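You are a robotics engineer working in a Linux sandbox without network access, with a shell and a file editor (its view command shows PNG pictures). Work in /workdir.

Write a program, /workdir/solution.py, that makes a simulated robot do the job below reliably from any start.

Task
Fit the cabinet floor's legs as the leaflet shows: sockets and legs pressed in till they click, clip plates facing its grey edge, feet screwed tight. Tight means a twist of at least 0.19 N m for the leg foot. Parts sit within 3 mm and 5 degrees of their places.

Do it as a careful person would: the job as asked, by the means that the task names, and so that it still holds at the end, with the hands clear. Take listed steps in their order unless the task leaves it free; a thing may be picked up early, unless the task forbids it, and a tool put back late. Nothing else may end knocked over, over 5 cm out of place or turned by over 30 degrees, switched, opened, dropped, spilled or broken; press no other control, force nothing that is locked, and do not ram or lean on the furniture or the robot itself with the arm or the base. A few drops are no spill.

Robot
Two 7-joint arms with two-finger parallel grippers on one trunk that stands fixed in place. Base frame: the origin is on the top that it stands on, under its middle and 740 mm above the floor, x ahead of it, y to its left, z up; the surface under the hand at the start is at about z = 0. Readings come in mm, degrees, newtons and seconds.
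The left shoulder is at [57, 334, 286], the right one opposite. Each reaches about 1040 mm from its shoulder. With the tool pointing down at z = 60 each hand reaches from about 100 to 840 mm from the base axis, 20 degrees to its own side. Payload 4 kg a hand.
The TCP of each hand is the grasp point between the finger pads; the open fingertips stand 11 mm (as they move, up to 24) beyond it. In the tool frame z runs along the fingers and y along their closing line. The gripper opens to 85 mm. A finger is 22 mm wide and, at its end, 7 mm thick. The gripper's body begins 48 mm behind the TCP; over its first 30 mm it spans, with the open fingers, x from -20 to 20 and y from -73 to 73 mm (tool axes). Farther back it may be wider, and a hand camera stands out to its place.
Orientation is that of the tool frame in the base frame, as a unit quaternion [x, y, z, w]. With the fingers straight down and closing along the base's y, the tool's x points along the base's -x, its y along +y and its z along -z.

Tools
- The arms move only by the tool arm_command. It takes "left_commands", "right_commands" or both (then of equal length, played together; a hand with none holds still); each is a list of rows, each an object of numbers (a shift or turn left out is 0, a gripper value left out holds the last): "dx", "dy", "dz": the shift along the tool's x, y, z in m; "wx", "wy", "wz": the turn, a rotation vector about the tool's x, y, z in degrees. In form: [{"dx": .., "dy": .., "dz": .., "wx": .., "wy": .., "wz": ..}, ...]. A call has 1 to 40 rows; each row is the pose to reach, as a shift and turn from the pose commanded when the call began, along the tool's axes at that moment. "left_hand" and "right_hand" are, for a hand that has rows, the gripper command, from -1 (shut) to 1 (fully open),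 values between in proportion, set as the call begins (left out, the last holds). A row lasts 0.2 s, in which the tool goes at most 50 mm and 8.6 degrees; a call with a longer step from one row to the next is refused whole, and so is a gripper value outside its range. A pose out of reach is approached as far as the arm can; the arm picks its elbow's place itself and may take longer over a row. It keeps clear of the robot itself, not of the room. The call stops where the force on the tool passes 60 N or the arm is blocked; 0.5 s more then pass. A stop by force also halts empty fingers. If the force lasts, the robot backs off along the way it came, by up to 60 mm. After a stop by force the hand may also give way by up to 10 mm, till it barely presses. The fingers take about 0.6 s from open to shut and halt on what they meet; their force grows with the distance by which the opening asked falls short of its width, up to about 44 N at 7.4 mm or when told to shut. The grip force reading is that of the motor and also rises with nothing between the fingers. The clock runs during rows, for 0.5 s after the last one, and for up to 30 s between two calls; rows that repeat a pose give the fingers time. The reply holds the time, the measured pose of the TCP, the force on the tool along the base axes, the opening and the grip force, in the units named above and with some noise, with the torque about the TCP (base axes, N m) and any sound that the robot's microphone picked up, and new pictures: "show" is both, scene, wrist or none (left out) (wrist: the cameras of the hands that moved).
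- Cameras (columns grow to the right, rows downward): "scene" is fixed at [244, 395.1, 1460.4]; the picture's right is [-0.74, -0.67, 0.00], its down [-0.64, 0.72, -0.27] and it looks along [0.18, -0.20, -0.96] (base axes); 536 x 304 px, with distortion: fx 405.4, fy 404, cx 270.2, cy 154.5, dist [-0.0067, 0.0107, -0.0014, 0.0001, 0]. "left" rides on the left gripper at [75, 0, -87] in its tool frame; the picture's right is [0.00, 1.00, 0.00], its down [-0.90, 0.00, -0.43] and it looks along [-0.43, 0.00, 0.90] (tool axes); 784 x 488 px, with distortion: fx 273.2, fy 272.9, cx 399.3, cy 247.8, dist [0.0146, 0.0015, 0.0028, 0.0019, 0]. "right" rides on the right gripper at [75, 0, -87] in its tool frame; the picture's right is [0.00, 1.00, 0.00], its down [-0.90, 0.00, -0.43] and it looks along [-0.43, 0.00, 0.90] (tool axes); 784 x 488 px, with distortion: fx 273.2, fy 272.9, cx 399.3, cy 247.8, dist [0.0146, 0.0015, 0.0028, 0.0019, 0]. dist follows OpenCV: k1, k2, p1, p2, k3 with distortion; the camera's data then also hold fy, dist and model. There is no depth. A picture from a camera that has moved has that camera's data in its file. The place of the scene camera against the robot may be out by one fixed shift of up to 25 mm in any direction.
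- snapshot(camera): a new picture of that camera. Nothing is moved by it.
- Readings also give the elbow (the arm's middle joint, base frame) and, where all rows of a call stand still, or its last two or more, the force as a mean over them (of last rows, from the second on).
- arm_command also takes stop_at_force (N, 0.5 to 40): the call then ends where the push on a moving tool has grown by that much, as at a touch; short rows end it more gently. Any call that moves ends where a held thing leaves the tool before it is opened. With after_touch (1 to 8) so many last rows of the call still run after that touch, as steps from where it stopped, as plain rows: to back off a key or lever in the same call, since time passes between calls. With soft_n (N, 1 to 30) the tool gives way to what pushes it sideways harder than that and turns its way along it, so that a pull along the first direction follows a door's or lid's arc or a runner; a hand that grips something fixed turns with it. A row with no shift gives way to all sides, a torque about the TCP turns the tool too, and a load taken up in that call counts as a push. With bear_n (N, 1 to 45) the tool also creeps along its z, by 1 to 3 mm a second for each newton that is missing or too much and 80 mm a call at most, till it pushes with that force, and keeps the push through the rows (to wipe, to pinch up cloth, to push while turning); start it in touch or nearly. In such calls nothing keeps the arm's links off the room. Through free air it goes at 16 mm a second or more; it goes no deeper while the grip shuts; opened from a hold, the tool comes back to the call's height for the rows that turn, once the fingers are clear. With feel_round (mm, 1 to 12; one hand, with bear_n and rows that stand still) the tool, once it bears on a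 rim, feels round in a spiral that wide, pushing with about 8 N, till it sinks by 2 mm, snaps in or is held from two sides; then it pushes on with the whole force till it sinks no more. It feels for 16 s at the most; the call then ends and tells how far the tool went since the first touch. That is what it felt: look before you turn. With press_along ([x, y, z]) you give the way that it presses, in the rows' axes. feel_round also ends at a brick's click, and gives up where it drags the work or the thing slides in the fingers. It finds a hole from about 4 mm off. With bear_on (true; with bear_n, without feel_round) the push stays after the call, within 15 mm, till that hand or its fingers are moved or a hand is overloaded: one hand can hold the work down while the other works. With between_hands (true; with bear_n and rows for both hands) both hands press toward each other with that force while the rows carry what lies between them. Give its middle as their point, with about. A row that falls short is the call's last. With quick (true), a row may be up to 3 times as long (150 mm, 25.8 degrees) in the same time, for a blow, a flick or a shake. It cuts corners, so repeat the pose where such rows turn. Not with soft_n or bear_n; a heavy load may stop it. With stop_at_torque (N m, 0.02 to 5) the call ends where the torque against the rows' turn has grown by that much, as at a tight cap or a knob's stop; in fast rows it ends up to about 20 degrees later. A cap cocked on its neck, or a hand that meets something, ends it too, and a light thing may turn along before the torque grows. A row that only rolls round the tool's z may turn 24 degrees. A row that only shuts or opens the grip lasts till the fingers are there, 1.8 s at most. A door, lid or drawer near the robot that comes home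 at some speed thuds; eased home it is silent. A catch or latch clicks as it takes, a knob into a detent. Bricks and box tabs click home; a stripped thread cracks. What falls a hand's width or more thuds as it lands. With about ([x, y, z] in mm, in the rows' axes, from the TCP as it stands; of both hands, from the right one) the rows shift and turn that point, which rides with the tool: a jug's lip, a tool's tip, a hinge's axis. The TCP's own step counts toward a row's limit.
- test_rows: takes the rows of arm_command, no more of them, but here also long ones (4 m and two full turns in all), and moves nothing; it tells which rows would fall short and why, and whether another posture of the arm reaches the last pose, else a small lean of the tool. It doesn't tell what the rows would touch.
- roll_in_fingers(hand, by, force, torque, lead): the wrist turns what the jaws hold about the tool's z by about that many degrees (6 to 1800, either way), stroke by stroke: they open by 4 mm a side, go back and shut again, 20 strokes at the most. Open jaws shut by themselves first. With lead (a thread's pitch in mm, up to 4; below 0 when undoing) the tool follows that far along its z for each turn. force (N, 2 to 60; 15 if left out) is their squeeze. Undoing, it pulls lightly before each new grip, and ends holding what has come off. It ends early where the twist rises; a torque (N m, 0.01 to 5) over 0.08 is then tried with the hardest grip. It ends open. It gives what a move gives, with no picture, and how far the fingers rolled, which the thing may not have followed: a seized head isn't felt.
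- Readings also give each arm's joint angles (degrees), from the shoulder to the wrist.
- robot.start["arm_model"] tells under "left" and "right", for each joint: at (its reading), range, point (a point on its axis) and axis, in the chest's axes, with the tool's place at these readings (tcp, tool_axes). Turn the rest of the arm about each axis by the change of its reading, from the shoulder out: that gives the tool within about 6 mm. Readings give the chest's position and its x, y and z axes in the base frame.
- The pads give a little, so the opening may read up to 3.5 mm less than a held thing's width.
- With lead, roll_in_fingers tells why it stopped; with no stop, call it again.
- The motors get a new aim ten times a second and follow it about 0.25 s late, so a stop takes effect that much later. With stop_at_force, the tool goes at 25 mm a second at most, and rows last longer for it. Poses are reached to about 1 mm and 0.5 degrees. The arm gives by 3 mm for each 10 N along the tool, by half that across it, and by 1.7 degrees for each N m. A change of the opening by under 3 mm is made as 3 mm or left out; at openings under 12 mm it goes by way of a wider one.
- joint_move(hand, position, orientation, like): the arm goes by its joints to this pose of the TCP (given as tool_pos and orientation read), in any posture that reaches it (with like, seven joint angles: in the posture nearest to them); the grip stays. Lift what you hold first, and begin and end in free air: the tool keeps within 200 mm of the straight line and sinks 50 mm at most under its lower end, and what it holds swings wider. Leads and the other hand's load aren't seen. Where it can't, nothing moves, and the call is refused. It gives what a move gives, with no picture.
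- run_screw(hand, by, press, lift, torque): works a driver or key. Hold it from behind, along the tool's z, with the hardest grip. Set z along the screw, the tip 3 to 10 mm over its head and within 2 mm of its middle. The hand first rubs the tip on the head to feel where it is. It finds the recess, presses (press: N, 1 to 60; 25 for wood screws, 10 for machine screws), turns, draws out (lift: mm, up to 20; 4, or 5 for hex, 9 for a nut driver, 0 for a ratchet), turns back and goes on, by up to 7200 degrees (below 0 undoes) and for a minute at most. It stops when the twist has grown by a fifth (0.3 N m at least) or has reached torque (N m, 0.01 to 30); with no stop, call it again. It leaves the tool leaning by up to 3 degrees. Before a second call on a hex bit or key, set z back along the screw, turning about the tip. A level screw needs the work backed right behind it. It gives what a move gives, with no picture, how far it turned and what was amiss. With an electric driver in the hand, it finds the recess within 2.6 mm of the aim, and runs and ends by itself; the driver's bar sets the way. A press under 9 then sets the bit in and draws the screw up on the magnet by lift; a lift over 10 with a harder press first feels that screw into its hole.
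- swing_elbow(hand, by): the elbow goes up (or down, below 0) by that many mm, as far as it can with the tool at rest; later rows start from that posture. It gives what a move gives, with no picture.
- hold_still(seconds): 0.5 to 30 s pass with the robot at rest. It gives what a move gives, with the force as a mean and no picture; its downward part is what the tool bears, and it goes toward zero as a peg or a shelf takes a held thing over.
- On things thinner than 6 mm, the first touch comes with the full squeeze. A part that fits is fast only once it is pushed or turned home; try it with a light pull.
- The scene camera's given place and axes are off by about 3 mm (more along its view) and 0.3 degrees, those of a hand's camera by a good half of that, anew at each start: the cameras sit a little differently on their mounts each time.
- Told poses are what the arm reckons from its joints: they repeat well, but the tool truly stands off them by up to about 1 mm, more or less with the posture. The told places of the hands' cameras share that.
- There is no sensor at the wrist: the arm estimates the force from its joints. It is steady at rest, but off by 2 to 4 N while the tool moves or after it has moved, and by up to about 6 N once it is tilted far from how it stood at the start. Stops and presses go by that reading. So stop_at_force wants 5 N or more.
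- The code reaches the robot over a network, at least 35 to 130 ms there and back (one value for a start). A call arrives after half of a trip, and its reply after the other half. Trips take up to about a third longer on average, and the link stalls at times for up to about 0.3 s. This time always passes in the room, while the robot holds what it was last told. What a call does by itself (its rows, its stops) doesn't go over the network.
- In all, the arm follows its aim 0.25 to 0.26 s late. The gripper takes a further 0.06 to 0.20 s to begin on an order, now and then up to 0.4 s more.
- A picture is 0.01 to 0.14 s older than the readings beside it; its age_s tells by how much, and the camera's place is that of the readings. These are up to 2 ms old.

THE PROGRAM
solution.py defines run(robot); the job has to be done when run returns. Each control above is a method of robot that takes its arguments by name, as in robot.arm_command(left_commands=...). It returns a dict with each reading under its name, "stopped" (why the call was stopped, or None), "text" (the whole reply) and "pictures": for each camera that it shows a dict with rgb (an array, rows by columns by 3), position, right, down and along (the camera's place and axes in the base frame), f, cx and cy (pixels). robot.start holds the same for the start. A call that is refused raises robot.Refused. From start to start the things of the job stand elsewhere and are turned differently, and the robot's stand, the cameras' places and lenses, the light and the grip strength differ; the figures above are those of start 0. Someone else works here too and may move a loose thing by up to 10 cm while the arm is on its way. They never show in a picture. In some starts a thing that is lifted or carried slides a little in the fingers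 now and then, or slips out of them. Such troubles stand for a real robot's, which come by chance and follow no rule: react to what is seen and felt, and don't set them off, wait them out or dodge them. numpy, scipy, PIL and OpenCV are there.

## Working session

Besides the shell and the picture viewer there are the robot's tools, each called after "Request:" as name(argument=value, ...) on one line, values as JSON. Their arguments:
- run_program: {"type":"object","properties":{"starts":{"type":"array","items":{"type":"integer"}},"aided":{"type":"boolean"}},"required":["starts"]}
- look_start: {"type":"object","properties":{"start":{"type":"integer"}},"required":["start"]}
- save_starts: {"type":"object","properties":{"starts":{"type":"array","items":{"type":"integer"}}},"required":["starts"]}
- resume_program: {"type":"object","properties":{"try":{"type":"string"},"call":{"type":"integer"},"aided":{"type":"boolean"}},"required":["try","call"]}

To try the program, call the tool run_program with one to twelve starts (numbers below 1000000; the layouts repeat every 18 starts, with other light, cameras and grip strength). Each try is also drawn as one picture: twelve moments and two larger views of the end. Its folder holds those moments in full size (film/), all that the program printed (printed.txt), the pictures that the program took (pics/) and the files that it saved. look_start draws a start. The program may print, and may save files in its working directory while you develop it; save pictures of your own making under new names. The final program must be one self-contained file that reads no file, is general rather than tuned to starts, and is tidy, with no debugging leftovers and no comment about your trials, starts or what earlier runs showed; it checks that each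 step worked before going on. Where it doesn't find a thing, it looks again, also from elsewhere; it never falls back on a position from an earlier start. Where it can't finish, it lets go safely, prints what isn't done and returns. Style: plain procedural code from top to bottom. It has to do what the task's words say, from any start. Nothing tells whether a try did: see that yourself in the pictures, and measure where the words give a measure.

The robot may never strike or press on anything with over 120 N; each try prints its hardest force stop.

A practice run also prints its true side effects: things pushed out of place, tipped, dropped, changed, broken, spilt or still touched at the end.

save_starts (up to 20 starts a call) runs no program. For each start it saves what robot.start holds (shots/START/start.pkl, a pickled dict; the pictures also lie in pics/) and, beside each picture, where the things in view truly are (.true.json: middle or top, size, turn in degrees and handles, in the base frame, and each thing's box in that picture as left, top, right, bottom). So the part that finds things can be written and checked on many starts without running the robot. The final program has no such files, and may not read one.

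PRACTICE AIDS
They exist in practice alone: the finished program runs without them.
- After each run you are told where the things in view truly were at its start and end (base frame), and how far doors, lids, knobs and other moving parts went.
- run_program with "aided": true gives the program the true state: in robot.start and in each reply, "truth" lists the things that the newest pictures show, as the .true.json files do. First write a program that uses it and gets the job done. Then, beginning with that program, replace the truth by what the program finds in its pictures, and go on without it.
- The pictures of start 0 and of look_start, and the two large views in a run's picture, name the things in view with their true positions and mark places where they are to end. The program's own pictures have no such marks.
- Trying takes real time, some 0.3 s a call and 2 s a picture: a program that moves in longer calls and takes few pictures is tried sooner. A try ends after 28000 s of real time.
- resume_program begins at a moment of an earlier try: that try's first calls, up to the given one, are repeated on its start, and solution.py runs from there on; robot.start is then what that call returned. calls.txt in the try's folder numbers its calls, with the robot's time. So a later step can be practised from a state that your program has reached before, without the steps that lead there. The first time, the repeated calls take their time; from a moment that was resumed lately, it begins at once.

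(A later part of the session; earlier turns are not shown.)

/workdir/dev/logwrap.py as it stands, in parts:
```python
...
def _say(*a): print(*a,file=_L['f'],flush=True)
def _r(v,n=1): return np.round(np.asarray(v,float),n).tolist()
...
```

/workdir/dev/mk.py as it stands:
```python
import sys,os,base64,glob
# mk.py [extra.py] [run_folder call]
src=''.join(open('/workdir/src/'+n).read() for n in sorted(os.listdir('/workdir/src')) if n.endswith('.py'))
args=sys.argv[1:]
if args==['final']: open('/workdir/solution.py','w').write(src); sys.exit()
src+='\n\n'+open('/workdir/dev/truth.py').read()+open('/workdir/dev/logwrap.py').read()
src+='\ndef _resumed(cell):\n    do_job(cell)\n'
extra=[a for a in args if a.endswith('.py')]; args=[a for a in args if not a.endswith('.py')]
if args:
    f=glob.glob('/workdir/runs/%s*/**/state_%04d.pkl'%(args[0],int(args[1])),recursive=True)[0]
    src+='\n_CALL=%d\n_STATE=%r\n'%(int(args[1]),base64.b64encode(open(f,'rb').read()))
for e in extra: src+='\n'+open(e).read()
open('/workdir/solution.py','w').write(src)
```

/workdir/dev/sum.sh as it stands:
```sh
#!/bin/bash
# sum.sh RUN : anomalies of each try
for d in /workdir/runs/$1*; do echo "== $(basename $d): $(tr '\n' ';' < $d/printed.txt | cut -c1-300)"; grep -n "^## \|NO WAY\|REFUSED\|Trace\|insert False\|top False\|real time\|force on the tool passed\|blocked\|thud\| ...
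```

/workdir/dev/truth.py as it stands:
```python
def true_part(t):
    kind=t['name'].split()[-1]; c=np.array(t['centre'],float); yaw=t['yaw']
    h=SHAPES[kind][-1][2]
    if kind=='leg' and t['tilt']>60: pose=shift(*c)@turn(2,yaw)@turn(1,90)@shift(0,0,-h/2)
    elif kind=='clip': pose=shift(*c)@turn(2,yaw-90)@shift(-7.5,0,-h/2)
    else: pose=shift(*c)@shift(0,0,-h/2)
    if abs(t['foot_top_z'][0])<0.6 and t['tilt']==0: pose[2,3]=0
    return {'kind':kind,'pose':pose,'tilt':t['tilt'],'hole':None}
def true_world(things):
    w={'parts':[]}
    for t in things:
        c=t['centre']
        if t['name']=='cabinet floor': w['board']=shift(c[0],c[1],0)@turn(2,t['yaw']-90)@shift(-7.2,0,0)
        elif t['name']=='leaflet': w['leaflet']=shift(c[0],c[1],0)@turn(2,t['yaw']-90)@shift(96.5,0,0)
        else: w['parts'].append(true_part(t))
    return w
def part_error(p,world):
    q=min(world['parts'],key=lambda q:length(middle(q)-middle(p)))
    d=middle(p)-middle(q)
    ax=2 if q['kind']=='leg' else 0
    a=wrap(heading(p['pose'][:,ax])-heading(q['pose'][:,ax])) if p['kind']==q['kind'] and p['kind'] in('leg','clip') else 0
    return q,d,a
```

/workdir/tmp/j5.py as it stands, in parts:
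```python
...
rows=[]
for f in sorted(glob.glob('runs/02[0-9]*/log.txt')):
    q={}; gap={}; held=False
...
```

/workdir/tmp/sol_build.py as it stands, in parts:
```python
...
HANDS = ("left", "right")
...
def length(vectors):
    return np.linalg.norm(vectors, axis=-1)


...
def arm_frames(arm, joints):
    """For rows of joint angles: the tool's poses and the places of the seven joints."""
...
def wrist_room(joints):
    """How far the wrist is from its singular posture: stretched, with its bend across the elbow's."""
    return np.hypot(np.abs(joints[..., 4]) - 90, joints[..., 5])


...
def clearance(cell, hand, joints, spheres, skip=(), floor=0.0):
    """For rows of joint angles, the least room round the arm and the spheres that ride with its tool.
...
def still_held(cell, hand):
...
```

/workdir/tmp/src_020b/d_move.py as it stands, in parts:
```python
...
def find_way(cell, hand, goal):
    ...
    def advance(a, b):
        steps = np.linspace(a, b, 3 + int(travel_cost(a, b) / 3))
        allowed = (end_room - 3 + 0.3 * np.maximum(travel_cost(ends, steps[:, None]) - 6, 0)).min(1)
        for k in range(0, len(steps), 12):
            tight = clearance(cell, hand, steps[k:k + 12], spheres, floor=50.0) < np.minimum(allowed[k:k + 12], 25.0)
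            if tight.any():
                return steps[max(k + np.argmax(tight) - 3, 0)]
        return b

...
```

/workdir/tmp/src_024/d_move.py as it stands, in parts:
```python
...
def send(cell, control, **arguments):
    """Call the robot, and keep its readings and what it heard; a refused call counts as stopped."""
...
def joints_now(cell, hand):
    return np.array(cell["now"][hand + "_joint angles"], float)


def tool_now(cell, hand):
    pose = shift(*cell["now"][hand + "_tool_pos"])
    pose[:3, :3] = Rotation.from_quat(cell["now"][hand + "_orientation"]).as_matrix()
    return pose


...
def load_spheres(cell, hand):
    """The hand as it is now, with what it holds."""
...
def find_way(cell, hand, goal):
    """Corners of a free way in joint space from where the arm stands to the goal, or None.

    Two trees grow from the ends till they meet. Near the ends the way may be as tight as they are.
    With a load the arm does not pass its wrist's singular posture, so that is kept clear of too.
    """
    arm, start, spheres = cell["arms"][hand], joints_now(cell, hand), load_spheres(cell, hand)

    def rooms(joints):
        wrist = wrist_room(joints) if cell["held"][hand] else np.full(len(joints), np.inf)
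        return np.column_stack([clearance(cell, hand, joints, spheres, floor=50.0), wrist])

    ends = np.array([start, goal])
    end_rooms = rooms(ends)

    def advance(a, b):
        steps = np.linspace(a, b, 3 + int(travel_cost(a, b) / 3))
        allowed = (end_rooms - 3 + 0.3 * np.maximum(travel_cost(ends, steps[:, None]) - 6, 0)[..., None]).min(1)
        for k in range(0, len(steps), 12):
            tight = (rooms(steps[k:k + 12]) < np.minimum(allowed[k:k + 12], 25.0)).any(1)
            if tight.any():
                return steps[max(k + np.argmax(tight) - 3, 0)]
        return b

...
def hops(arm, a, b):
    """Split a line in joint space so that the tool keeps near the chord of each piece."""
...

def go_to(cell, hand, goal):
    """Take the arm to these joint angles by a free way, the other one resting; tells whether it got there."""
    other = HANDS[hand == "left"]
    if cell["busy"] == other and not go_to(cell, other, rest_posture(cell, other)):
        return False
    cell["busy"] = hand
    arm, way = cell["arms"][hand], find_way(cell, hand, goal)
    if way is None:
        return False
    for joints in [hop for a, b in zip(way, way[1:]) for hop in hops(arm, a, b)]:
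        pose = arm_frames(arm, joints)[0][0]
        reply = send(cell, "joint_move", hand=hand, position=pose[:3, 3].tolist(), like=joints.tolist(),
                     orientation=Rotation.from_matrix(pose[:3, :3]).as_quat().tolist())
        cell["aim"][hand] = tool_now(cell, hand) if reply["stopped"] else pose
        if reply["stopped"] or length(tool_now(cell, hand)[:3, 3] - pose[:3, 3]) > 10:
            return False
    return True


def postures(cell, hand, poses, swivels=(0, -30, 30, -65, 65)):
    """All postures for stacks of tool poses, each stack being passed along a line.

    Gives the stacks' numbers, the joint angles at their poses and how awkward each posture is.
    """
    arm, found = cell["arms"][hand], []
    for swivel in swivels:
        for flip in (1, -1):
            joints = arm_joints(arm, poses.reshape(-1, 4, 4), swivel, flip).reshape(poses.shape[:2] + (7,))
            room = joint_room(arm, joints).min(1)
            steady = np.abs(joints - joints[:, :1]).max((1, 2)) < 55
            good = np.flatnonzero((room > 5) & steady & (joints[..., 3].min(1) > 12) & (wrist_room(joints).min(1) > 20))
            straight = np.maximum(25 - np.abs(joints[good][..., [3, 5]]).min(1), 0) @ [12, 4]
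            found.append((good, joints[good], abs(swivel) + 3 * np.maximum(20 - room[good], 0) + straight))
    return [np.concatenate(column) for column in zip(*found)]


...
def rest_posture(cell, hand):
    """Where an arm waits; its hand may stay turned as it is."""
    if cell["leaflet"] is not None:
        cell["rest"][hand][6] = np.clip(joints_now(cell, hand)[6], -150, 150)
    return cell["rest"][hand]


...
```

Request:
resume_program(try="025_start33", call=279)

```text
start 33: the program ran to its end; ended at 699 s after 57 calls; force stops 0; side effects: legs leg0 is still touched; picture: runs/026_start33/film.png
truly, at the start (base frame, mm): toe kick clip middle [511.0, 352.0, 9.0], turned 54.0 degrees; toe kick clip middle [503.0, 474.0, 9.0], turned -21.0 degrees; leg socket middle [57.0, 163.0, 18.0], turned 122.0 degrees; cabinet leg middle [517.0, -245.0, 16.0], turned 156.0 degrees; leg foot middle [362.0, -158.0, 21.0], turned 164.0 degrees; cabinet leg middle [199.0, -255.0, 16.0], turned 145.0 degrees; leg foot middle [266.0, -158.0, 21.0], turned 61.0 degrees; leg socket middle [275.0, 555.0, 18.0], turned -54.0 degrees; cabinet leg middle [475.0, -374.0, 16.0], turned -91.0 degrees; leg foot middle [96.0, -233.0, 21.0], turned -43.0 degrees; leg socket middle [341.0, 415.0, 18.0], turned 117.0 degrees; cabinet leg middle [62.0, -112.0, 16.0], turned -47.0 degrees; leg foot middle [260.0, -348.0, 21.0], turned 90.0 degrees; leaflet middle [650.0, 86.0, 133.0], turned -93.0 degrees; cabinet floor middle [307.0, 100.0, 10.0], turned -90.0 degrees
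truly, at the end (base frame, mm): toe kick clip middle [511.0, 352.0, 9.0], turned 54.0 degrees; toe kick clip middle [503.0, 474.0, 9.0], turned -21.0 degrees; leg socket middle [249.0, 235.0, 29.0], turned 106.0 degrees; cabinet leg middle [473.0, -116.0, 202.0], turned 56.0 degrees; leg foot middle [362.0, -158.0, 21.0], turned 164.0 degrees; leg socket middle [249.0, -35.0, 29.0], turned -53.0 degrees; cabinet leg middle [249.0, 235.0, 67.0], turned -90.0 degrees; leg foot middle [266.0, -158.0, 21.0], turned 61.0 degrees; leg socket middle [379.0, 235.0, 29.0], turned -159.0 degrees; cabinet leg middle [379.0, -35.0, 67.0], turned -59.0 degrees; leg foot middle [96.0, -233.0, 21.0], turned -43.0 degrees; leg socket middle [379.0, -35.0, 29.0], turned -156.0 degrees; cabinet leg middle [249.0, -35.0, 67.0], turned -1.0 degrees; leg foot middle [260.0, -348.0, 21.0], turned 90.0 degrees; leaflet middle [651.0, 98.0, 133.0], turned -94.0 degrees; cabinet floor middle [307.0, 100.0, 10.0], turned -90.0 degrees
```

```bash
cd /workdir && cut -c1-200 runs/026_start33/log.txt
```

```text
start [ 47.7  28.4  19.6 104.5 106.6 -36.5  57.3]
1 [46.0, 31.0, 11.0, 110.0, 62.0, -18.0, 11.0] REFUSED it found no way there; nothing moved
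1 [46.0, 31.0, 11.0, 110.0, 62.0, -18.0, 11.0] REFUSED it found no way there; nothing moved
0.9 [46.0, 31.0, 12.0, 109.0, 66.0, -20.0, 15.0] REFUSED it found no way there; nothing moved
0.75 [47.0, 30.0, 13.0, 108.0, 73.0, -23.0, 22.0] ([46, 30, 12, 108, 73, -22, 23], 595.6, 31.1)
   rest of the way ([45, 31, 9, 110, 62, -17, 11], 596.9, 31.1)
   back REFUSED it found no way there; nothing moved
   back2 ([44, 30, 12, 107, 85, -26, 34], 600.2, 31.1) ([46, 28, 17, 104, 108, -36, 57], 603.0, 31.1)
no like ([64, 35, 37, 110, 68, -30, -3], 608.4, 31.1)
   back ([47, 28, 19, 105, 106, -36, 58], 613.7, 31.1)
1 [55.0, 18.0, 12.0, 116.0, 56.0, -13.0, 37.0] REFUSED it found no way there; nothing moved
1 [55.0, 18.0, 12.0, 116.0, 56.0, -13.0, 37.0] REFUSED it found no way there; nothing moved
0.9 [55.0, 19.0, 13.0, 114.0, 61.0, -16.0, 39.0] ([55, 19, 12, 114, 61, -15, 39], 618.8, 31.1)
   rest of the way ([55, 18, 12, 115, 58, -13, 36], 619.9, 31.1)
   back REFUSED it found no way there; nothing moved
   back2 ([53, 23, 18, 110, 81, -26, 48], 622.0, 31.1) ([47, 28, 18, 105, 107, -36, 57], 624.0, 31.1)
no like ([58, 18, 16, 116, 59, -14, 34], 629.8, 31.1)
   back ([45, 28, 16, 105, 108, -35, 57], 635.5, 31.1)
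1 [44.0, 28.0, 3.0, 102.0, 39.0, -2.0, 89.0] REFUSED it found no way there; nothing moved
1 [44.0, 28.0, 3.0, 102.0, 39.0, -2.0, 89.0] REFUSED it found no way there; nothing moved
0.9 [44.0, 28.0, 5.0, 102.0, 46.0, -6.0, 86.0] REFUSED it found no way there; nothing moved
0.75 [45.0, 28.0, 7.0, 102.0, 56.0, -11.0, 81.0] ([45, 28, 7, 102, 57, -11, 80], 639.8, 31.1)
   rest of the way ([45, 28, 4, 102, 44, -3, 84], 641.4, 31.1)
   back REFUSED it found no way there; nothing moved
   back2 ([46, 28, 11, 103, 74, -19, 72], 643.8, 31.1) ([46, 28, 17, 104, 108, -36, 56], 646.3, 31.1)
no like ([69, 32, 41, 102, 81, -20, 37], 648.5, 31.1)
   back ([46, 28, 18, 105, 107, -36, 57], 650.6, 31.1)
joint 1 -25 ([38, 28, 20, 105, 106, -37, 58], 651.8, 31.1)
   back ([46, 28, 16, 104, 108, -35, 56], 653.1, 31.1)
joint 1 25 ([58, 28, 20, 104, 107, -37, 57], 654.4, 31.1)
   back ([50, 29, 22, 104, 106, -38, 58], 655.7, 31.1)
joint 2 -25 ([49, 18, 22, 104, 106, -37, 57], 656.9, 31.1)
   back ([46, 28, 18, 105, 107, -36, 57], 658.1, 31.1)
joint 2 25 ([48, 38, 20, 104, 106, -37, 58], 659.3, 31.1)
   back ([48, 28, 19, 104, 107, -36, 57], 660.5, 31.1)
joint 3 -25 ([47, 28, -6, 104, 107, -36, 57], 662.4, 31.1)
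   back ([46, 28, 18, 104, 108, -35, 57], 664.4, 31.1)
joint 3 25 ([46, 28, 42, 104, 108, -35, 57], 666.2, 31.1)
   back ([47, 28, 18, 104, 107, -35, 57], 668.2, 31.1)
joint 4 -25 ([48, 28, 20, 94, 106, -37, 58], 669.4, 31.1)
   back ([48, 28, 20, 105, 107, -36, 57], 670.6, 31.1)
joint 4 25 ([47, 28, 18, 115, 106, -36, 58], 671.8, 31.1)
   back ([47, 28, 18, 105, 107, -35, 57], 673.7, 31.1)
joint 5 -25 ([45, 28, 16, 105, 82, -35, 59], 675.9, 31.1)
   back ([47, 28, 19, 104, 107, -36, 56], 678.7, 31.1)
joint 5 25 ([48, 28, 20, 104, 132, -37, 57], 680.7, 31.1)
   back ([46, 28, 17, 104, 108, -35, 56], 682.7, 31.1)
joint 6 -25 ([48, 28, 20, 104, 107, -62, 57], 684.8, 31.1)
   back ([47, 28, 18, 104, 108, -36, 57], 686.9, 31.1)
joint 6 25 ([48, 28, 20, 104, 108, -12, 56], 688.9, 31.1)
   back ([46, 28, 18, 104, 108, -36, 57], 690.9, 31.1)
joint 7 -25 ([48, 28, 20, 104, 106, -37, 32], 692.9, 31.1)
   back ([46, 28, 17, 104, 108, -35, 56], 694.9, 31.1)
joint 7 25 ([46, 28, 18, 105, 107, -36, 82], 696.9, 31.1)
   back ([48, 28, 20, 104, 107, -37, 57], 698.9, 31.1)
real time 88
```

```bash
cd /workdir && python3 - <<'E'
p='src/d_move.py'; s=open(p).read()
old=s[s.index('def go_to(cell'):s.index('def postures(')]
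new='''def swing(cell, hand, joints, splits=3):
    """One move by the joints. With a load the arm refuses some that it will make in halves."""
    pose = arm_frames(cell["arms"][hand], joints)[0][0]
    stopped = send(cell, "joint_move", hand=hand, position=pose[:3, 3].tolist(), like=joints.tolist(),
                   orientation=Rotation.from_matrix(pose[:3, :3]).as_quat().tolist())["stopped"]
    if stopped == "refused" and splits:
        return all(swing(cell, hand, half, splits - 1) for half in ((joints_now(cell, hand) + joints) / 2, joints))
    cell["aim"][hand] = tool_now(cell, hand) if stopped else pose
    return not stopped and length(tool_now(cell, hand)[:3, 3] - pose[:3, 3]) < 10


def go_to(cell, hand, goal):
    """Take the arm to these joint angles by a free way, the other one resting; tells whether it got there."""
    other = HANDS[hand == "left"]
    if cell["busy"] == other and not go_to(cell, other, rest_posture(cell, other)):
        return False
    cell["busy"] = hand
    way = find_way(cell, hand, goal)
    return way is not None and all(swing(cell, hand, joints)
                                   for a, b in zip(way, way[1:]) for joints in hops(cell["arms"][hand], a, b))


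'''
s=s.replace(old,new); open(p,'w').write(s)
E
cat > dev/x_refuse.py <<'E'

def _resumed(cell):
    hand='left'; arm=cell['arms'][hand]; rng=np.random.default_rng(3); n=0
    sp=load_spheres(cell,hand)
    while n<45 and still_held(cell,hand):
        a=joints_now(cell,hand)
        b=np.array([20,15,0,100,rng.choice([85,85,-85]),0,30])+rng.uniform(-1,1,7)*[35,20,25,20,50,45,70]
        if np.abs(b-a).max()>100: continue
        if clearance(cell,hand,np.linspace(a,b,20),sp,floor=50.).min()<25: continue
        if len(hops(arm,a,b))>1: continue
        n+=1; _say('## put_down probe',_r(a,0),_r(b,0),'wr %.0f'%wrist_room(np.linspace(a,b,40)).min()); _say('## result',swing(cell,hand,b))
E
python3 dev/mk.py dev/x_refuse.py 025_start33 279
```

```text
(no output)
```

Request:
resume_program(try="025_start33", call=279)

```text
start 33: the program ran to its end; ended at 808 s after 113 calls; force stops 0; side effects: legs leg0 is still touched; picture: runs/027_start33/film.png
truly, at the start (base frame, mm): toe kick clip middle [511.0, 352.0, 9.0], turned 54.0 degrees; toe kick clip middle [503.0, 474.0, 9.0], turned -21.0 degrees; leg socket middle [57.0, 163.0, 18.0], turned 122.0 degrees; cabinet leg middle [517.0, -245.0, 16.0], turned 156.0 degrees; leg foot middle [362.0, -158.0, 21.0], turned 164.0 degrees; cabinet leg middle [199.0, -255.0, 16.0], turned 145.0 degrees; leg foot middle [266.0, -158.0, 21.0], turned 61.0 degrees; leg socket middle [275.0, 555.0, 18.0], turned -54.0 degrees; cabinet leg middle [475.0, -374.0, 16.0], turned -91.0 degrees; leg foot middle [96.0, -233.0, 21.0], turned -43.0 degrees; leg socket middle [341.0, 415.0, 18.0], turned 117.0 degrees; cabinet leg middle [62.0, -112.0, 16.0], turned -47.0 degrees; leg foot middle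 [260.0, -348.0, 21.0], turned 90.0 degrees; leaflet middle [650.0, 86.0, 133.0], turned -93.0 degrees; cabinet floor middle [307.0, 100.0, 10.0], turned -90.0 degrees
truly, at the end (base frame, mm): toe kick clip middle [511.0, 352.0, 9.0], turned 54.0 degrees; toe kick clip middle [503.0, 474.0, 9.0], turned -21.0 degrees; leg socket middle [249.0, 235.0, 29.0], turned 106.0 degrees; cabinet leg middle [295.0, -309.0, 690.0], turned 174.0 degrees; leg foot middle [362.0, -158.0, 21.0], turned 164.0 degrees; leg socket middle [249.0, -35.0, 29.0], turned -53.0 degrees; cabinet leg middle [249.0, 235.0, 67.0], turned -90.0 degrees; leg foot middle [266.0, -158.0, 21.0], turned 61.0 degrees; leg socket middle [379.0, 235.0, 29.0], turned -159.0 degrees; cabinet leg middle [379.0, -35.0, 67.0], turned -59.0 degrees; leg foot middle [96.0, -233.0, 21.0], turned -43.0 degrees; leg socket middle [379.0, -35.0, 29.0], turned -156.0 degrees; cabinet leg middle [249.0, -35.0, 67.0], turned -1.0 degrees; leg foot middle [260.0, -348.0, 21.0], turned 90.0 degrees
```

```bash
cd /workdir && awk '/probe/{printf "\n%s  ",$0} /REFUSED/{printf "R"} /joint l/{printf "."} /OFFPOST/{printf "o"} /result/{printf " %s",$3}' runs/027_start33/log.txt | sed 's/\.0//g; s/## put_down probe//'; sed -i 's/runs\/02\[0-9\]/runs\/02[0-9]/' tmp/j5.py; python3 tmp/j5.py >/dev/null
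```

```text
 [48, 28, 20, 104, 107, -36, 57] [36, -0, -5, 101, 78, 8, 63] wr 6  R..o True
 [45, -1, 3, 101, 76, 8, 65] [36, 4, 16, 106, 103, 29, 20] wr 15  R..o True
 [32, 4, 12, 106, 103, 29, 20] [53, 20, 5, 119, 114, 26, -32] wr 32  .o True
 [50, 20, 2, 119, 113, 27, -31] [-9, 3, -14, 114, 48, -18, 29] wr 9  RR..R..o True
 [-6, 2, -11, 114, 49, -18, 28] [11, 19, 8, 107, 87, 5, -12] wr 6  R..o True
 [11, 19, 9, 106, 82, 5, -7] [9, 14, -20, 102, 127, 6, 64] wr 5  RR..R..o True
 [8, 14, -22, 102, 131, 6, 60] [51, 0, -4, 107, 123, 45, -20] wr 42  .o True
 [36, 0, -19, 106, 124, 45, -20] [-14, -2, -4, 114, 59, 15, 17] wr 27  .o True
 [-10, -3, 0, 114, 59, 15, 16] [39, 22, 3, 107, 123, 17, 37] wr 16  .o True
 [36, 22, -0, 106, 121, 18, 38] [32, 8, 8, 105, 114, -2, -36] wr 24  R.o.o True
 [34, 8, 11, 105, 105, -2, -28] [42, 12, -3, 102, 63, 35, -10] wr 8  R.. True
 [42, 12, -3, 102, 62, 35, -10] [23, 2, 6, 116, 123, -33, 47] wr 3  RR..R.. True
 [23, 2, 6, 116, 123, -33, 48] [-2, 1, -24, 114, 134, -24, -3] wr 47  .o True
 [26, 0, 4, 115, 133, -24, -2] [41, 31, -0, 104, 91, -28, 30] wr 28  . True
 [40, 31, -2, 104, 91, -27, 30] [52, 16, -6, 100, 118, 22, -31] wr 14  RR..oR.. True
 [50, 16, -8, 100, 117, 23, -30] [36, 19, 20, 108, 64, -16, -23] wr 2  R.o. True
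 [35, 19, 19, 108, 63, -16, -21] [53, 16, -21, 83, 95, 21, 48] wr 10  R.. True
 [54, 16, -20, 83, 95, 21, 47] [37, 7, -6, 91, 72, -21, 77] wr 6  R.o. True
 [36, 7, -8, 90, 73, -21, 76] [30, -3, -22, 82, 47, 25, 12] wr 25  R.o.o True
 [39, -3, -14, 82, 47, 26, 11] [19, 13, -15, 82, 53, 32, 7] wr 49  . True
 [20, 13, -14, 82, 52, 32, 8] [40, -3, -16, 112, 40, -33, 30] wr 43  R.o. True
 [39, -3, -17, 112, 40, -33, 30] [26, -4, -11, 108, 70, -28, -40] wr 34  .o True
 [34, -4, -4, 108, 70, -27, -39] [41, 34, -7, 101, 51, -35, 61] wr 34  . True
 [41, 34, -7, 101, 51, -35, 61] [27, -0, 8, 110, 129, -10, 15] wr 21  R..o True
 [30, -1, 12, 110, 129, -10, 14] [51, 34, -22, 96, 122, 0, 9] wr 32  .o True
 [52, 34, -20, 96, 114, 0, 17] [41, 10, -16, 105, 61, -39, 100] wr 14  RR... True
 [41, 10, -17, 105, 61, -39, 100] [43, 23, 5, 82, 123, -2, 56] wr 19  R.R..o True
 [44, 23, 6, 82, 116, -3, 63] [20, -2, -11, 91, 52, -8, -31] wr 5  R..o True
 [28, -2, -3, 92, 49, -7, -28] [18, 1, 4, 82, 82, -30, 27] wr 29  . True
 [20, 1, 6, 82, 82, -30, 27] [37, 22, -10, 115, 49, -43, 12] wr 31  . True
 [36, 22, -12, 115, 48, -43, 13] [51, 15, -18, 104, 37, 29, 5] wr 48  . True
 [49, 16, -21, 104, 38, 29, 4] [21, 15, -8, 92, 44, 0, 76] wr 46  .o True
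 [21, 15, -8, 92, 53, 0, 68] [46, 12, 24, 119, 67, -35, 77] wr 35  . True
 [45, 12, 23, 119, 67, -34, 77] [-6, 6, -18, 104, 65, 33, -3] wr 24  . True
 [-4, 6, -16, 105, 64, 33, -3] [46, 26, -10, 107, 114, 27, -32] wr 30  . True
 [47, 26, -8, 107, 116, 26, -34] [6, 2, -0, 95, 51, 3, 52] wr 16  R..o True
 [-0, 2, -7, 95, 53, 3, 50] [21, 28, 7, 101, 85, 44, 8] wr 31  RR... True
 [21, 28, 7, 101, 85, 44, 8] [-1, -4, 24, 86, 82, 34, 26] wr 35  . True
 [-2, -4, 23, 86, 81, 34, 28] [-12, 29, 17, 89, 133, 34, 61] wr 34  . True
 [-11, 29, 19, 89, 132, 33, 61] [6, 13, -8, 115, 54, 45, 15] wr 39  . True
 [7, 13, -7, 116, 53, 44, 15] [-11, 4, -20, 99, 109, 7, 87] wr 16  R.R.o. True
 [-9, 4, -18, 100, 110, 7, 85] [33, 23, -4, 110, 101, 3, 69] wr 11  .o False
 [35, 22, -2, 110, 95, 2, 75] [22, 16, -16, 113, 89, 17, 48] wr 5  . True
 [22, 16, -16, 113, 90, 17, 47] [52, 7, 19, 81, 48, -18, 64] wr 13  R.o. True
 [51, 7, 18, 81, 49, -18, 64] [42, 12, -15, 90, 60, -36, 20] wr 45  . True
```

```bash
cd /workdir && grep -n -B1 -A3 "result False" runs/027_start33/log.txt | cut -c1-250; python3 - <<'E'
p='src/d_move.py'; s=open(p).read()
s=s.replace('''    With a load the arm does not pass its wrist's singular posture, so that is kept clear of too.
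''','')
s=s.replace('''
    def rooms(joints):
        wrist = wrist_room(joints) if cell["held"][hand] else np.full(len(joints), np.inf)
        return np.column_stack([clearance(cell, hand, joints, spheres, floor=50.0), wrist])

    ends = np.array([start, goal])
    end_rooms = rooms(ends)
''','''    ends = np.array([start, goal])
    end_rooms = clearance(cell, hand, ends, spheres, floor=50.0)
''')
s=s.replace('''- 6, 0)[..., None]).min(1)''','''- 6, 0)).min(1)''')
s=s.replace('''tight = (rooms(steps[k:k + 12]) < np.minimum(allowed[k:k + 12], 25.0)).any(1)''','''tight = clearance(cell, hand, steps[k:k + 12], spheres, floor=50.0) < np.minimum(allowed[k:k + 12], 25.0)''')
open(p,'w').write(s)
E
sed -n '/^def find_way/,/^def hops/p' src/d_move.py | head -28; python3 dev/mk.py 024_start33 253
```

```text
191-354 t798 joint l  -> [565.1, -33.8, 260.5] F [0.6, -3.2, 11.3] Tz 0.38 gap 31.1 q [35, 22, -2, 110, 95, 2, 75] OFFPOSTURE[33.0, 23.0, -4.0, 110.0, 101.0, 3.0, 69.0] 
192:## result False
193-## put_down probe [35.0, 22.0, -2.0, 110.0, 95.0, 2.0, 75.0] [22.0, 16.0, -16.0, 113.0, 89.0, 17.0, 48.0] wr 5
194-355 t800 joint l  -> [579.1, 44.7, 301.5] F [0.6, -1.9, -0.7] Tz 0.19 gap 31.1 q [22, 16, -16, 113, 90, 17, 47]  
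195-## result True
def find_way(cell, hand, goal):
    """Corners of a free way in joint space from where the arm stands to the goal, or None.

    Two trees grow from the ends till they meet. Near the ends the way may be as tight as they are.
    """
    arm, start, spheres = cell["arms"][hand], joints_now(cell, hand), load_spheres(cell, hand)
    ends = np.array([start, goal])
    end_rooms = clearance(cell, hand, ends, spheres, floor=50.0)

    def advance(a, b):
        steps = np.linspace(a, b, 3 + int(travel_cost(a, b) / 3))
        allowed = (end_rooms - 3 + 0.3 * np.maximum(travel_cost(ends, steps[:, None]) - 6, 0)).min(1)
        for k in range(0, len(steps), 12):
            tight = clearance(cell, hand, steps[k:k + 12], spheres, floor=50.0) < np.minimum(allowed[k:k + 12], 25.0)
            if tight.any():
                return steps[max(k + np.argmax(tight) - 3, 0)]
        return b

    def grow(tree, target):
        branch = min(tree, key=lambda branch: travel_cost(branch[-1], target))
        tree.append(branch + [advance(branch[-1], target)])
        return tree[-1]

    trees, random = ([[start]], [[goal]]), cell["random"]
    for count in range(600):
        target = start + random.uniform(0, 1) * (goal - start)
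        target += random.normal(0, min(0.5 + count / 60, 2), 7) * [25, 25, 15, 25, 30, 30, 30]
        target = np.clip(target, arm["range"][:, 0] + 5, arm["range"][:, 1] - 5) if count else goal
```

Request:
resume_program(try="024_start33", call=253)

```text
start 33: the program ran to its end; ended at 1652 s after 388 calls; force stops 0; side effects: none; picture: runs/028_start33/film.png
truly, at the start (base frame, mm): toe kick clip middle [511.0, 352.0, 9.0], turned 54.0 degrees; toe kick clip middle [503.0, 474.0, 9.0], turned -21.0 degrees; leg socket middle [57.0, 163.0, 18.0], turned 122.0 degrees; cabinet leg middle [517.0, -245.0, 16.0], turned 156.0 degrees; leg foot middle [362.0, -158.0, 21.0], turned 164.0 degrees; cabinet leg middle [199.0, -255.0, 16.0], turned 145.0 degrees; leg foot middle [266.0, -158.0, 21.0], turned 61.0 degrees; leg socket middle [275.0, 555.0, 18.0], turned -54.0 degrees; cabinet leg middle [475.0, -374.0, 16.0], turned -91.0 degrees; leg foot middle [96.0, -233.0, 21.0], turned -43.0 degrees; leg socket middle [341.0, 415.0, 18.0], turned 117.0 degrees; cabinet leg middle [62.0, -112.0, 16.0], turned -47.0 degrees; leg foot middle [260.0, -348.0, 21.0], turned 90.0 degrees; leaflet middle [650.0, 86.0, 133.0], turned -93.0 degrees; cabinet floor middle [307.0, 100.0, 10.0], turned -90.0 degrees
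truly, at the end (base frame, mm): toe kick clip middle [246.0, 238.0, 56.0], turned -93.0 degrees; toe kick clip middle [236.0, -32.0, 56.0], turned -93.0 degrees; leg socket middle [252.0, 238.0, 29.0], turned 104.0 degrees; cabinet leg middle [382.0, 233.0, 67.0], turned -74.0 degrees; leg foot middle [373.0, -37.0, 104.0], turned 162.0 degrees; leg socket middle [243.0, -32.0, 29.0], turned -55.0 degrees; cabinet leg middle [252.0, 238.0, 67.0], turned -92.0 degrees; leg foot middle [243.0, -32.0, 104.0], turned -16.0 degrees; leg socket middle [382.0, 233.0, 29.0], turned -161.0 degrees; leg foot middle [252.0, 238.0, 104.0], turned 101.0 degrees; leg socket middle [373.0, -37.0, 29.0], turned -158.0 degrees; cabinet leg middle [243.0, -32.0, 67.0], turned -3.0 degrees; leg foot middle [382.0, 233.0, 104.0], turned 7.0 degrees
done: sockets, legs, clips and feet are fitted
```

```bash
cd /workdir && dev/sum.sh 028 200; grep "^##\|# board" runs/028_start33/log.txt | cut -c1-150
```

```text
== 028_start33: done: sockets, legs, clips and feet are fitted;
1:## NO PLAN leg [2] ['leg[521.9, -92.0, 16.0] tilt90>112 m1.34']
2:## shove leg[521.9, -92.0, 16.0] tilt90>112 m1.34 => FAILED
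18:## pick_up left leg[464.0, -55.5, 16.0] tilt90>93 m1.50 lean 45 width 32 => FAILED
50:   REFUSED joint_move left {} [51.64987094697106, 33.567104257706525, 16.7, 99.41570659324772, 76.3, -10.73281085095423, -71.5827588717514] it found no way there; nothing moved
53:   REFUSED joint_move left {} [46.52480642045659, 26.750656386559786, 8.35, 109.57355988987158, 38.15, 14.800783723568653, -48.7241383076271] it found no way there; nothing moved
157:## face_front hole 1 => FAILED
179:## face_front hole 1 => FAILED
201:## face_front hole 1 => FAILED
222:## face_front hole 1 => FAILED
244:## face_front hole 1 => FAILED
266:## face_front hole 1 => FAILED
288:## face_front hole 1 => FAILED
309:## face_front hole 1 => FAILED
330:## face_front hole 1 => FAILED
351:## face_front hole 1 => FAILED
583:## pick_up right foot[95.4, -231.4, 20.3] m1.31 lean 45 width 53 => FAILED
647:real time 963
## NO PLAN leg [2] ['leg[521.9, -92.0, 16.0] tilt90>112 m1.34']
## shove leg[521.9, -92.0, 16.0] tilt90>112 m1.34
## -> shove FAILED
   # board [317.0, 100.2] 179.47 share 0.71 True
## pick_up left leg[464.0, -55.5, 16.0] tilt90>93 m1.50 lean 45 width 32
## -> pick_up FAILED
## pick_up left leg[461.3, -56.4, 16.0] tilt90>93 m1.49 lean 90 width 32
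## -> pick_up OK
## put_down left leg [2]
## -> put_down OK
## pick_up right leg[317.0, 100.2, 36.0] tilt90>164 lean 45 width 32
## -> pick_up OK
## put_down right leg [2]
   # board [313.9, 97.1] 179.08 share 0.76 True
## -> put_down OK
## press_home leg hole 2
   # board [314.4, 99.7] 179.45 share 0.70 True
## -> press_home OK
## pick_up left clip[507.2, 483.1, 9.0] yaw-111.9 m1.53 lean 0 width 42
## -> pick_up OK
## put_down left clip [0, 1]
   # board [314.8, 99.4] -179.78 share 0.68 True
## -> put_down OK
## press_home clip hole 1
   # board [315.2, 100.3] -179.84 share 0.70 True
## -> press_home OK
## face_front hole 1
   # board [314.5, 99.7] 179.97 share 0.71 True
## -> face_front FAILED
## press_home clip hole 1
   # board [314.0, 100.0] 179.93 share 0.71 True
## -> press_home OK
## face_front hole 1
   # board [314.5, 100.1] -179.89 share 0.67 True
## -> face_front FAILED
## press_home clip hole 1
   # board [314.2, 99.9] -179.92 share 0.65 True
## -> press_home OK
## face_front hole 1
   # board [314.3, 100.1] -179.94 share 0.65 True
## -> face_front FAILED
## press_home clip hole 1
   # board [314.8, 99.7] -180.00 share 0.72 True
## -> press_home OK
## face_front hole 1
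   # board [314.5, 99.5] -179.81 share 0.64 True
## -> face_front FAILED
## press_home clip hole 1
   # board [314.9, 100.2] -179.96 share 0.67 True
## -> press_home OK
## face_front hole 1
   # board [314.0, 100.1] 179.86 share 0.65 True
## -> face_front FAILED
## press_home clip hole 1
   # board [313.6, 99.7] 179.89 share 0.71 True
## -> press_home OK
## face_front hole 1
   # board [314.2, 101.0] 179.87 share 0.68 True
## -> face_front FAILED
## press_home clip hole 1
   # board [314.0, 99.9] 179.95 share 0.67 True
## -> press_home OK
## face_front hole 1
   # board [313.9, 100.0] 180.00 share 0.66 True
## -> face_front FAILED
## press_home clip hole 1
   # board [314.1, 100.3] 179.91 share 0.66 True
## -> press_home OK
## face_front hole 1
   # board [313.9, 99.7] 179.97 share 0.64 True
## -> face_front FAILED
## press_home clip hole 1
   # board [313.5, 100.3] 179.90 share 0.65 True
## -> press_home OK
## face_front hole 1
   # board [314.3, 100.1] 179.95 share 0.61 True
## -> face_front FAILED
## press_home clip hole 1
   # board [314.1, 100.9] -180.00 share 0.64 True
## -> press_home OK
## face_front hole 1
   # board [313.4, 99.7] 179.79 share 0.66 True
## -> face_front FAILED
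## press_home clip hole 1
   # board [314.2, 99.6] 179.29 share 0.70 True
## -> press_home OK
## face_front hole 1
   # board [315.6, 99.4] 179.04 share 0.73 True
## -> face_front OK
## pick_up left clip[505.5, 355.7, 9.0] yaw-30.9 m1.58 lean 15 width 42
## -> pick_up OK
## put_down left clip [0]
   # board [314.8, 100.5] 179.81 share 0.75 True
## -> put_down OK
## press_home clip hole 0
   # board [313.1, 99.9] 178.96 share 0.75 True
## -> press_home OK
## face_front hole 0
   # board [314.2, 98.0] 179.15 share 0.70 True
## -> face_front OK
## pick_up right foot[362.0, -157.3, 20.3] m1.60 lean 0 width 53
## -> pick_up OK
## put_down right foot [0, 1, 2, 3]
   # board [314.7, 100.9] 179.17 share 0.75 True
## -> put_down OK
## screw_home foot hole 3
   # board [314.6, 101.8] 179.25 share 0.77 True
## -> screw_home OK
## pick_up right foot[266.6, -158.1, 20.3] m1.48 lean 15 width 53
## -> pick_up OK
## put_down right foot [0, 1, 2]
   # board [316.3, 99.7] 178.17 share 0.72 True
## -> put_down OK
## screw_home foot hole 1
   # board [315.9, 99.2] 178.24 share 0.75 True
## -> screw_home OK
## pick_up right foot[259.5, -349.0, 20.3] m1.70 lean 15 width 53
## -> pick_up OK
## put_down right foot [0, 2]
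   # board [312.8, 100.2] 177.93 share 0.74 True
## -> put_down OK
## screw_home foot hole 2
   # board [313.5, 100.3] 177.86 share 0.77 True
## -> screw_home OK
## pick_up right foot[95.4, -231.4, 20.3] m1.31 lean 45 width 53
## -> pick_up FAILED
   # board [316.1, 99.8] 177.65 share 0.77 True
## pick_up right foot[94.0, -231.4, 20.3] m1.39 lean 45 width 53
## -> pick_up OK
## put_down right foot [0]
   # board [312.3, 98.3] 177.65 share 0.74 True
## -> put_down OK
## screw_home foot hole 0
   # board [313.4, 99.9] 177.54 share 0.78 True
## -> screw_home OK
```

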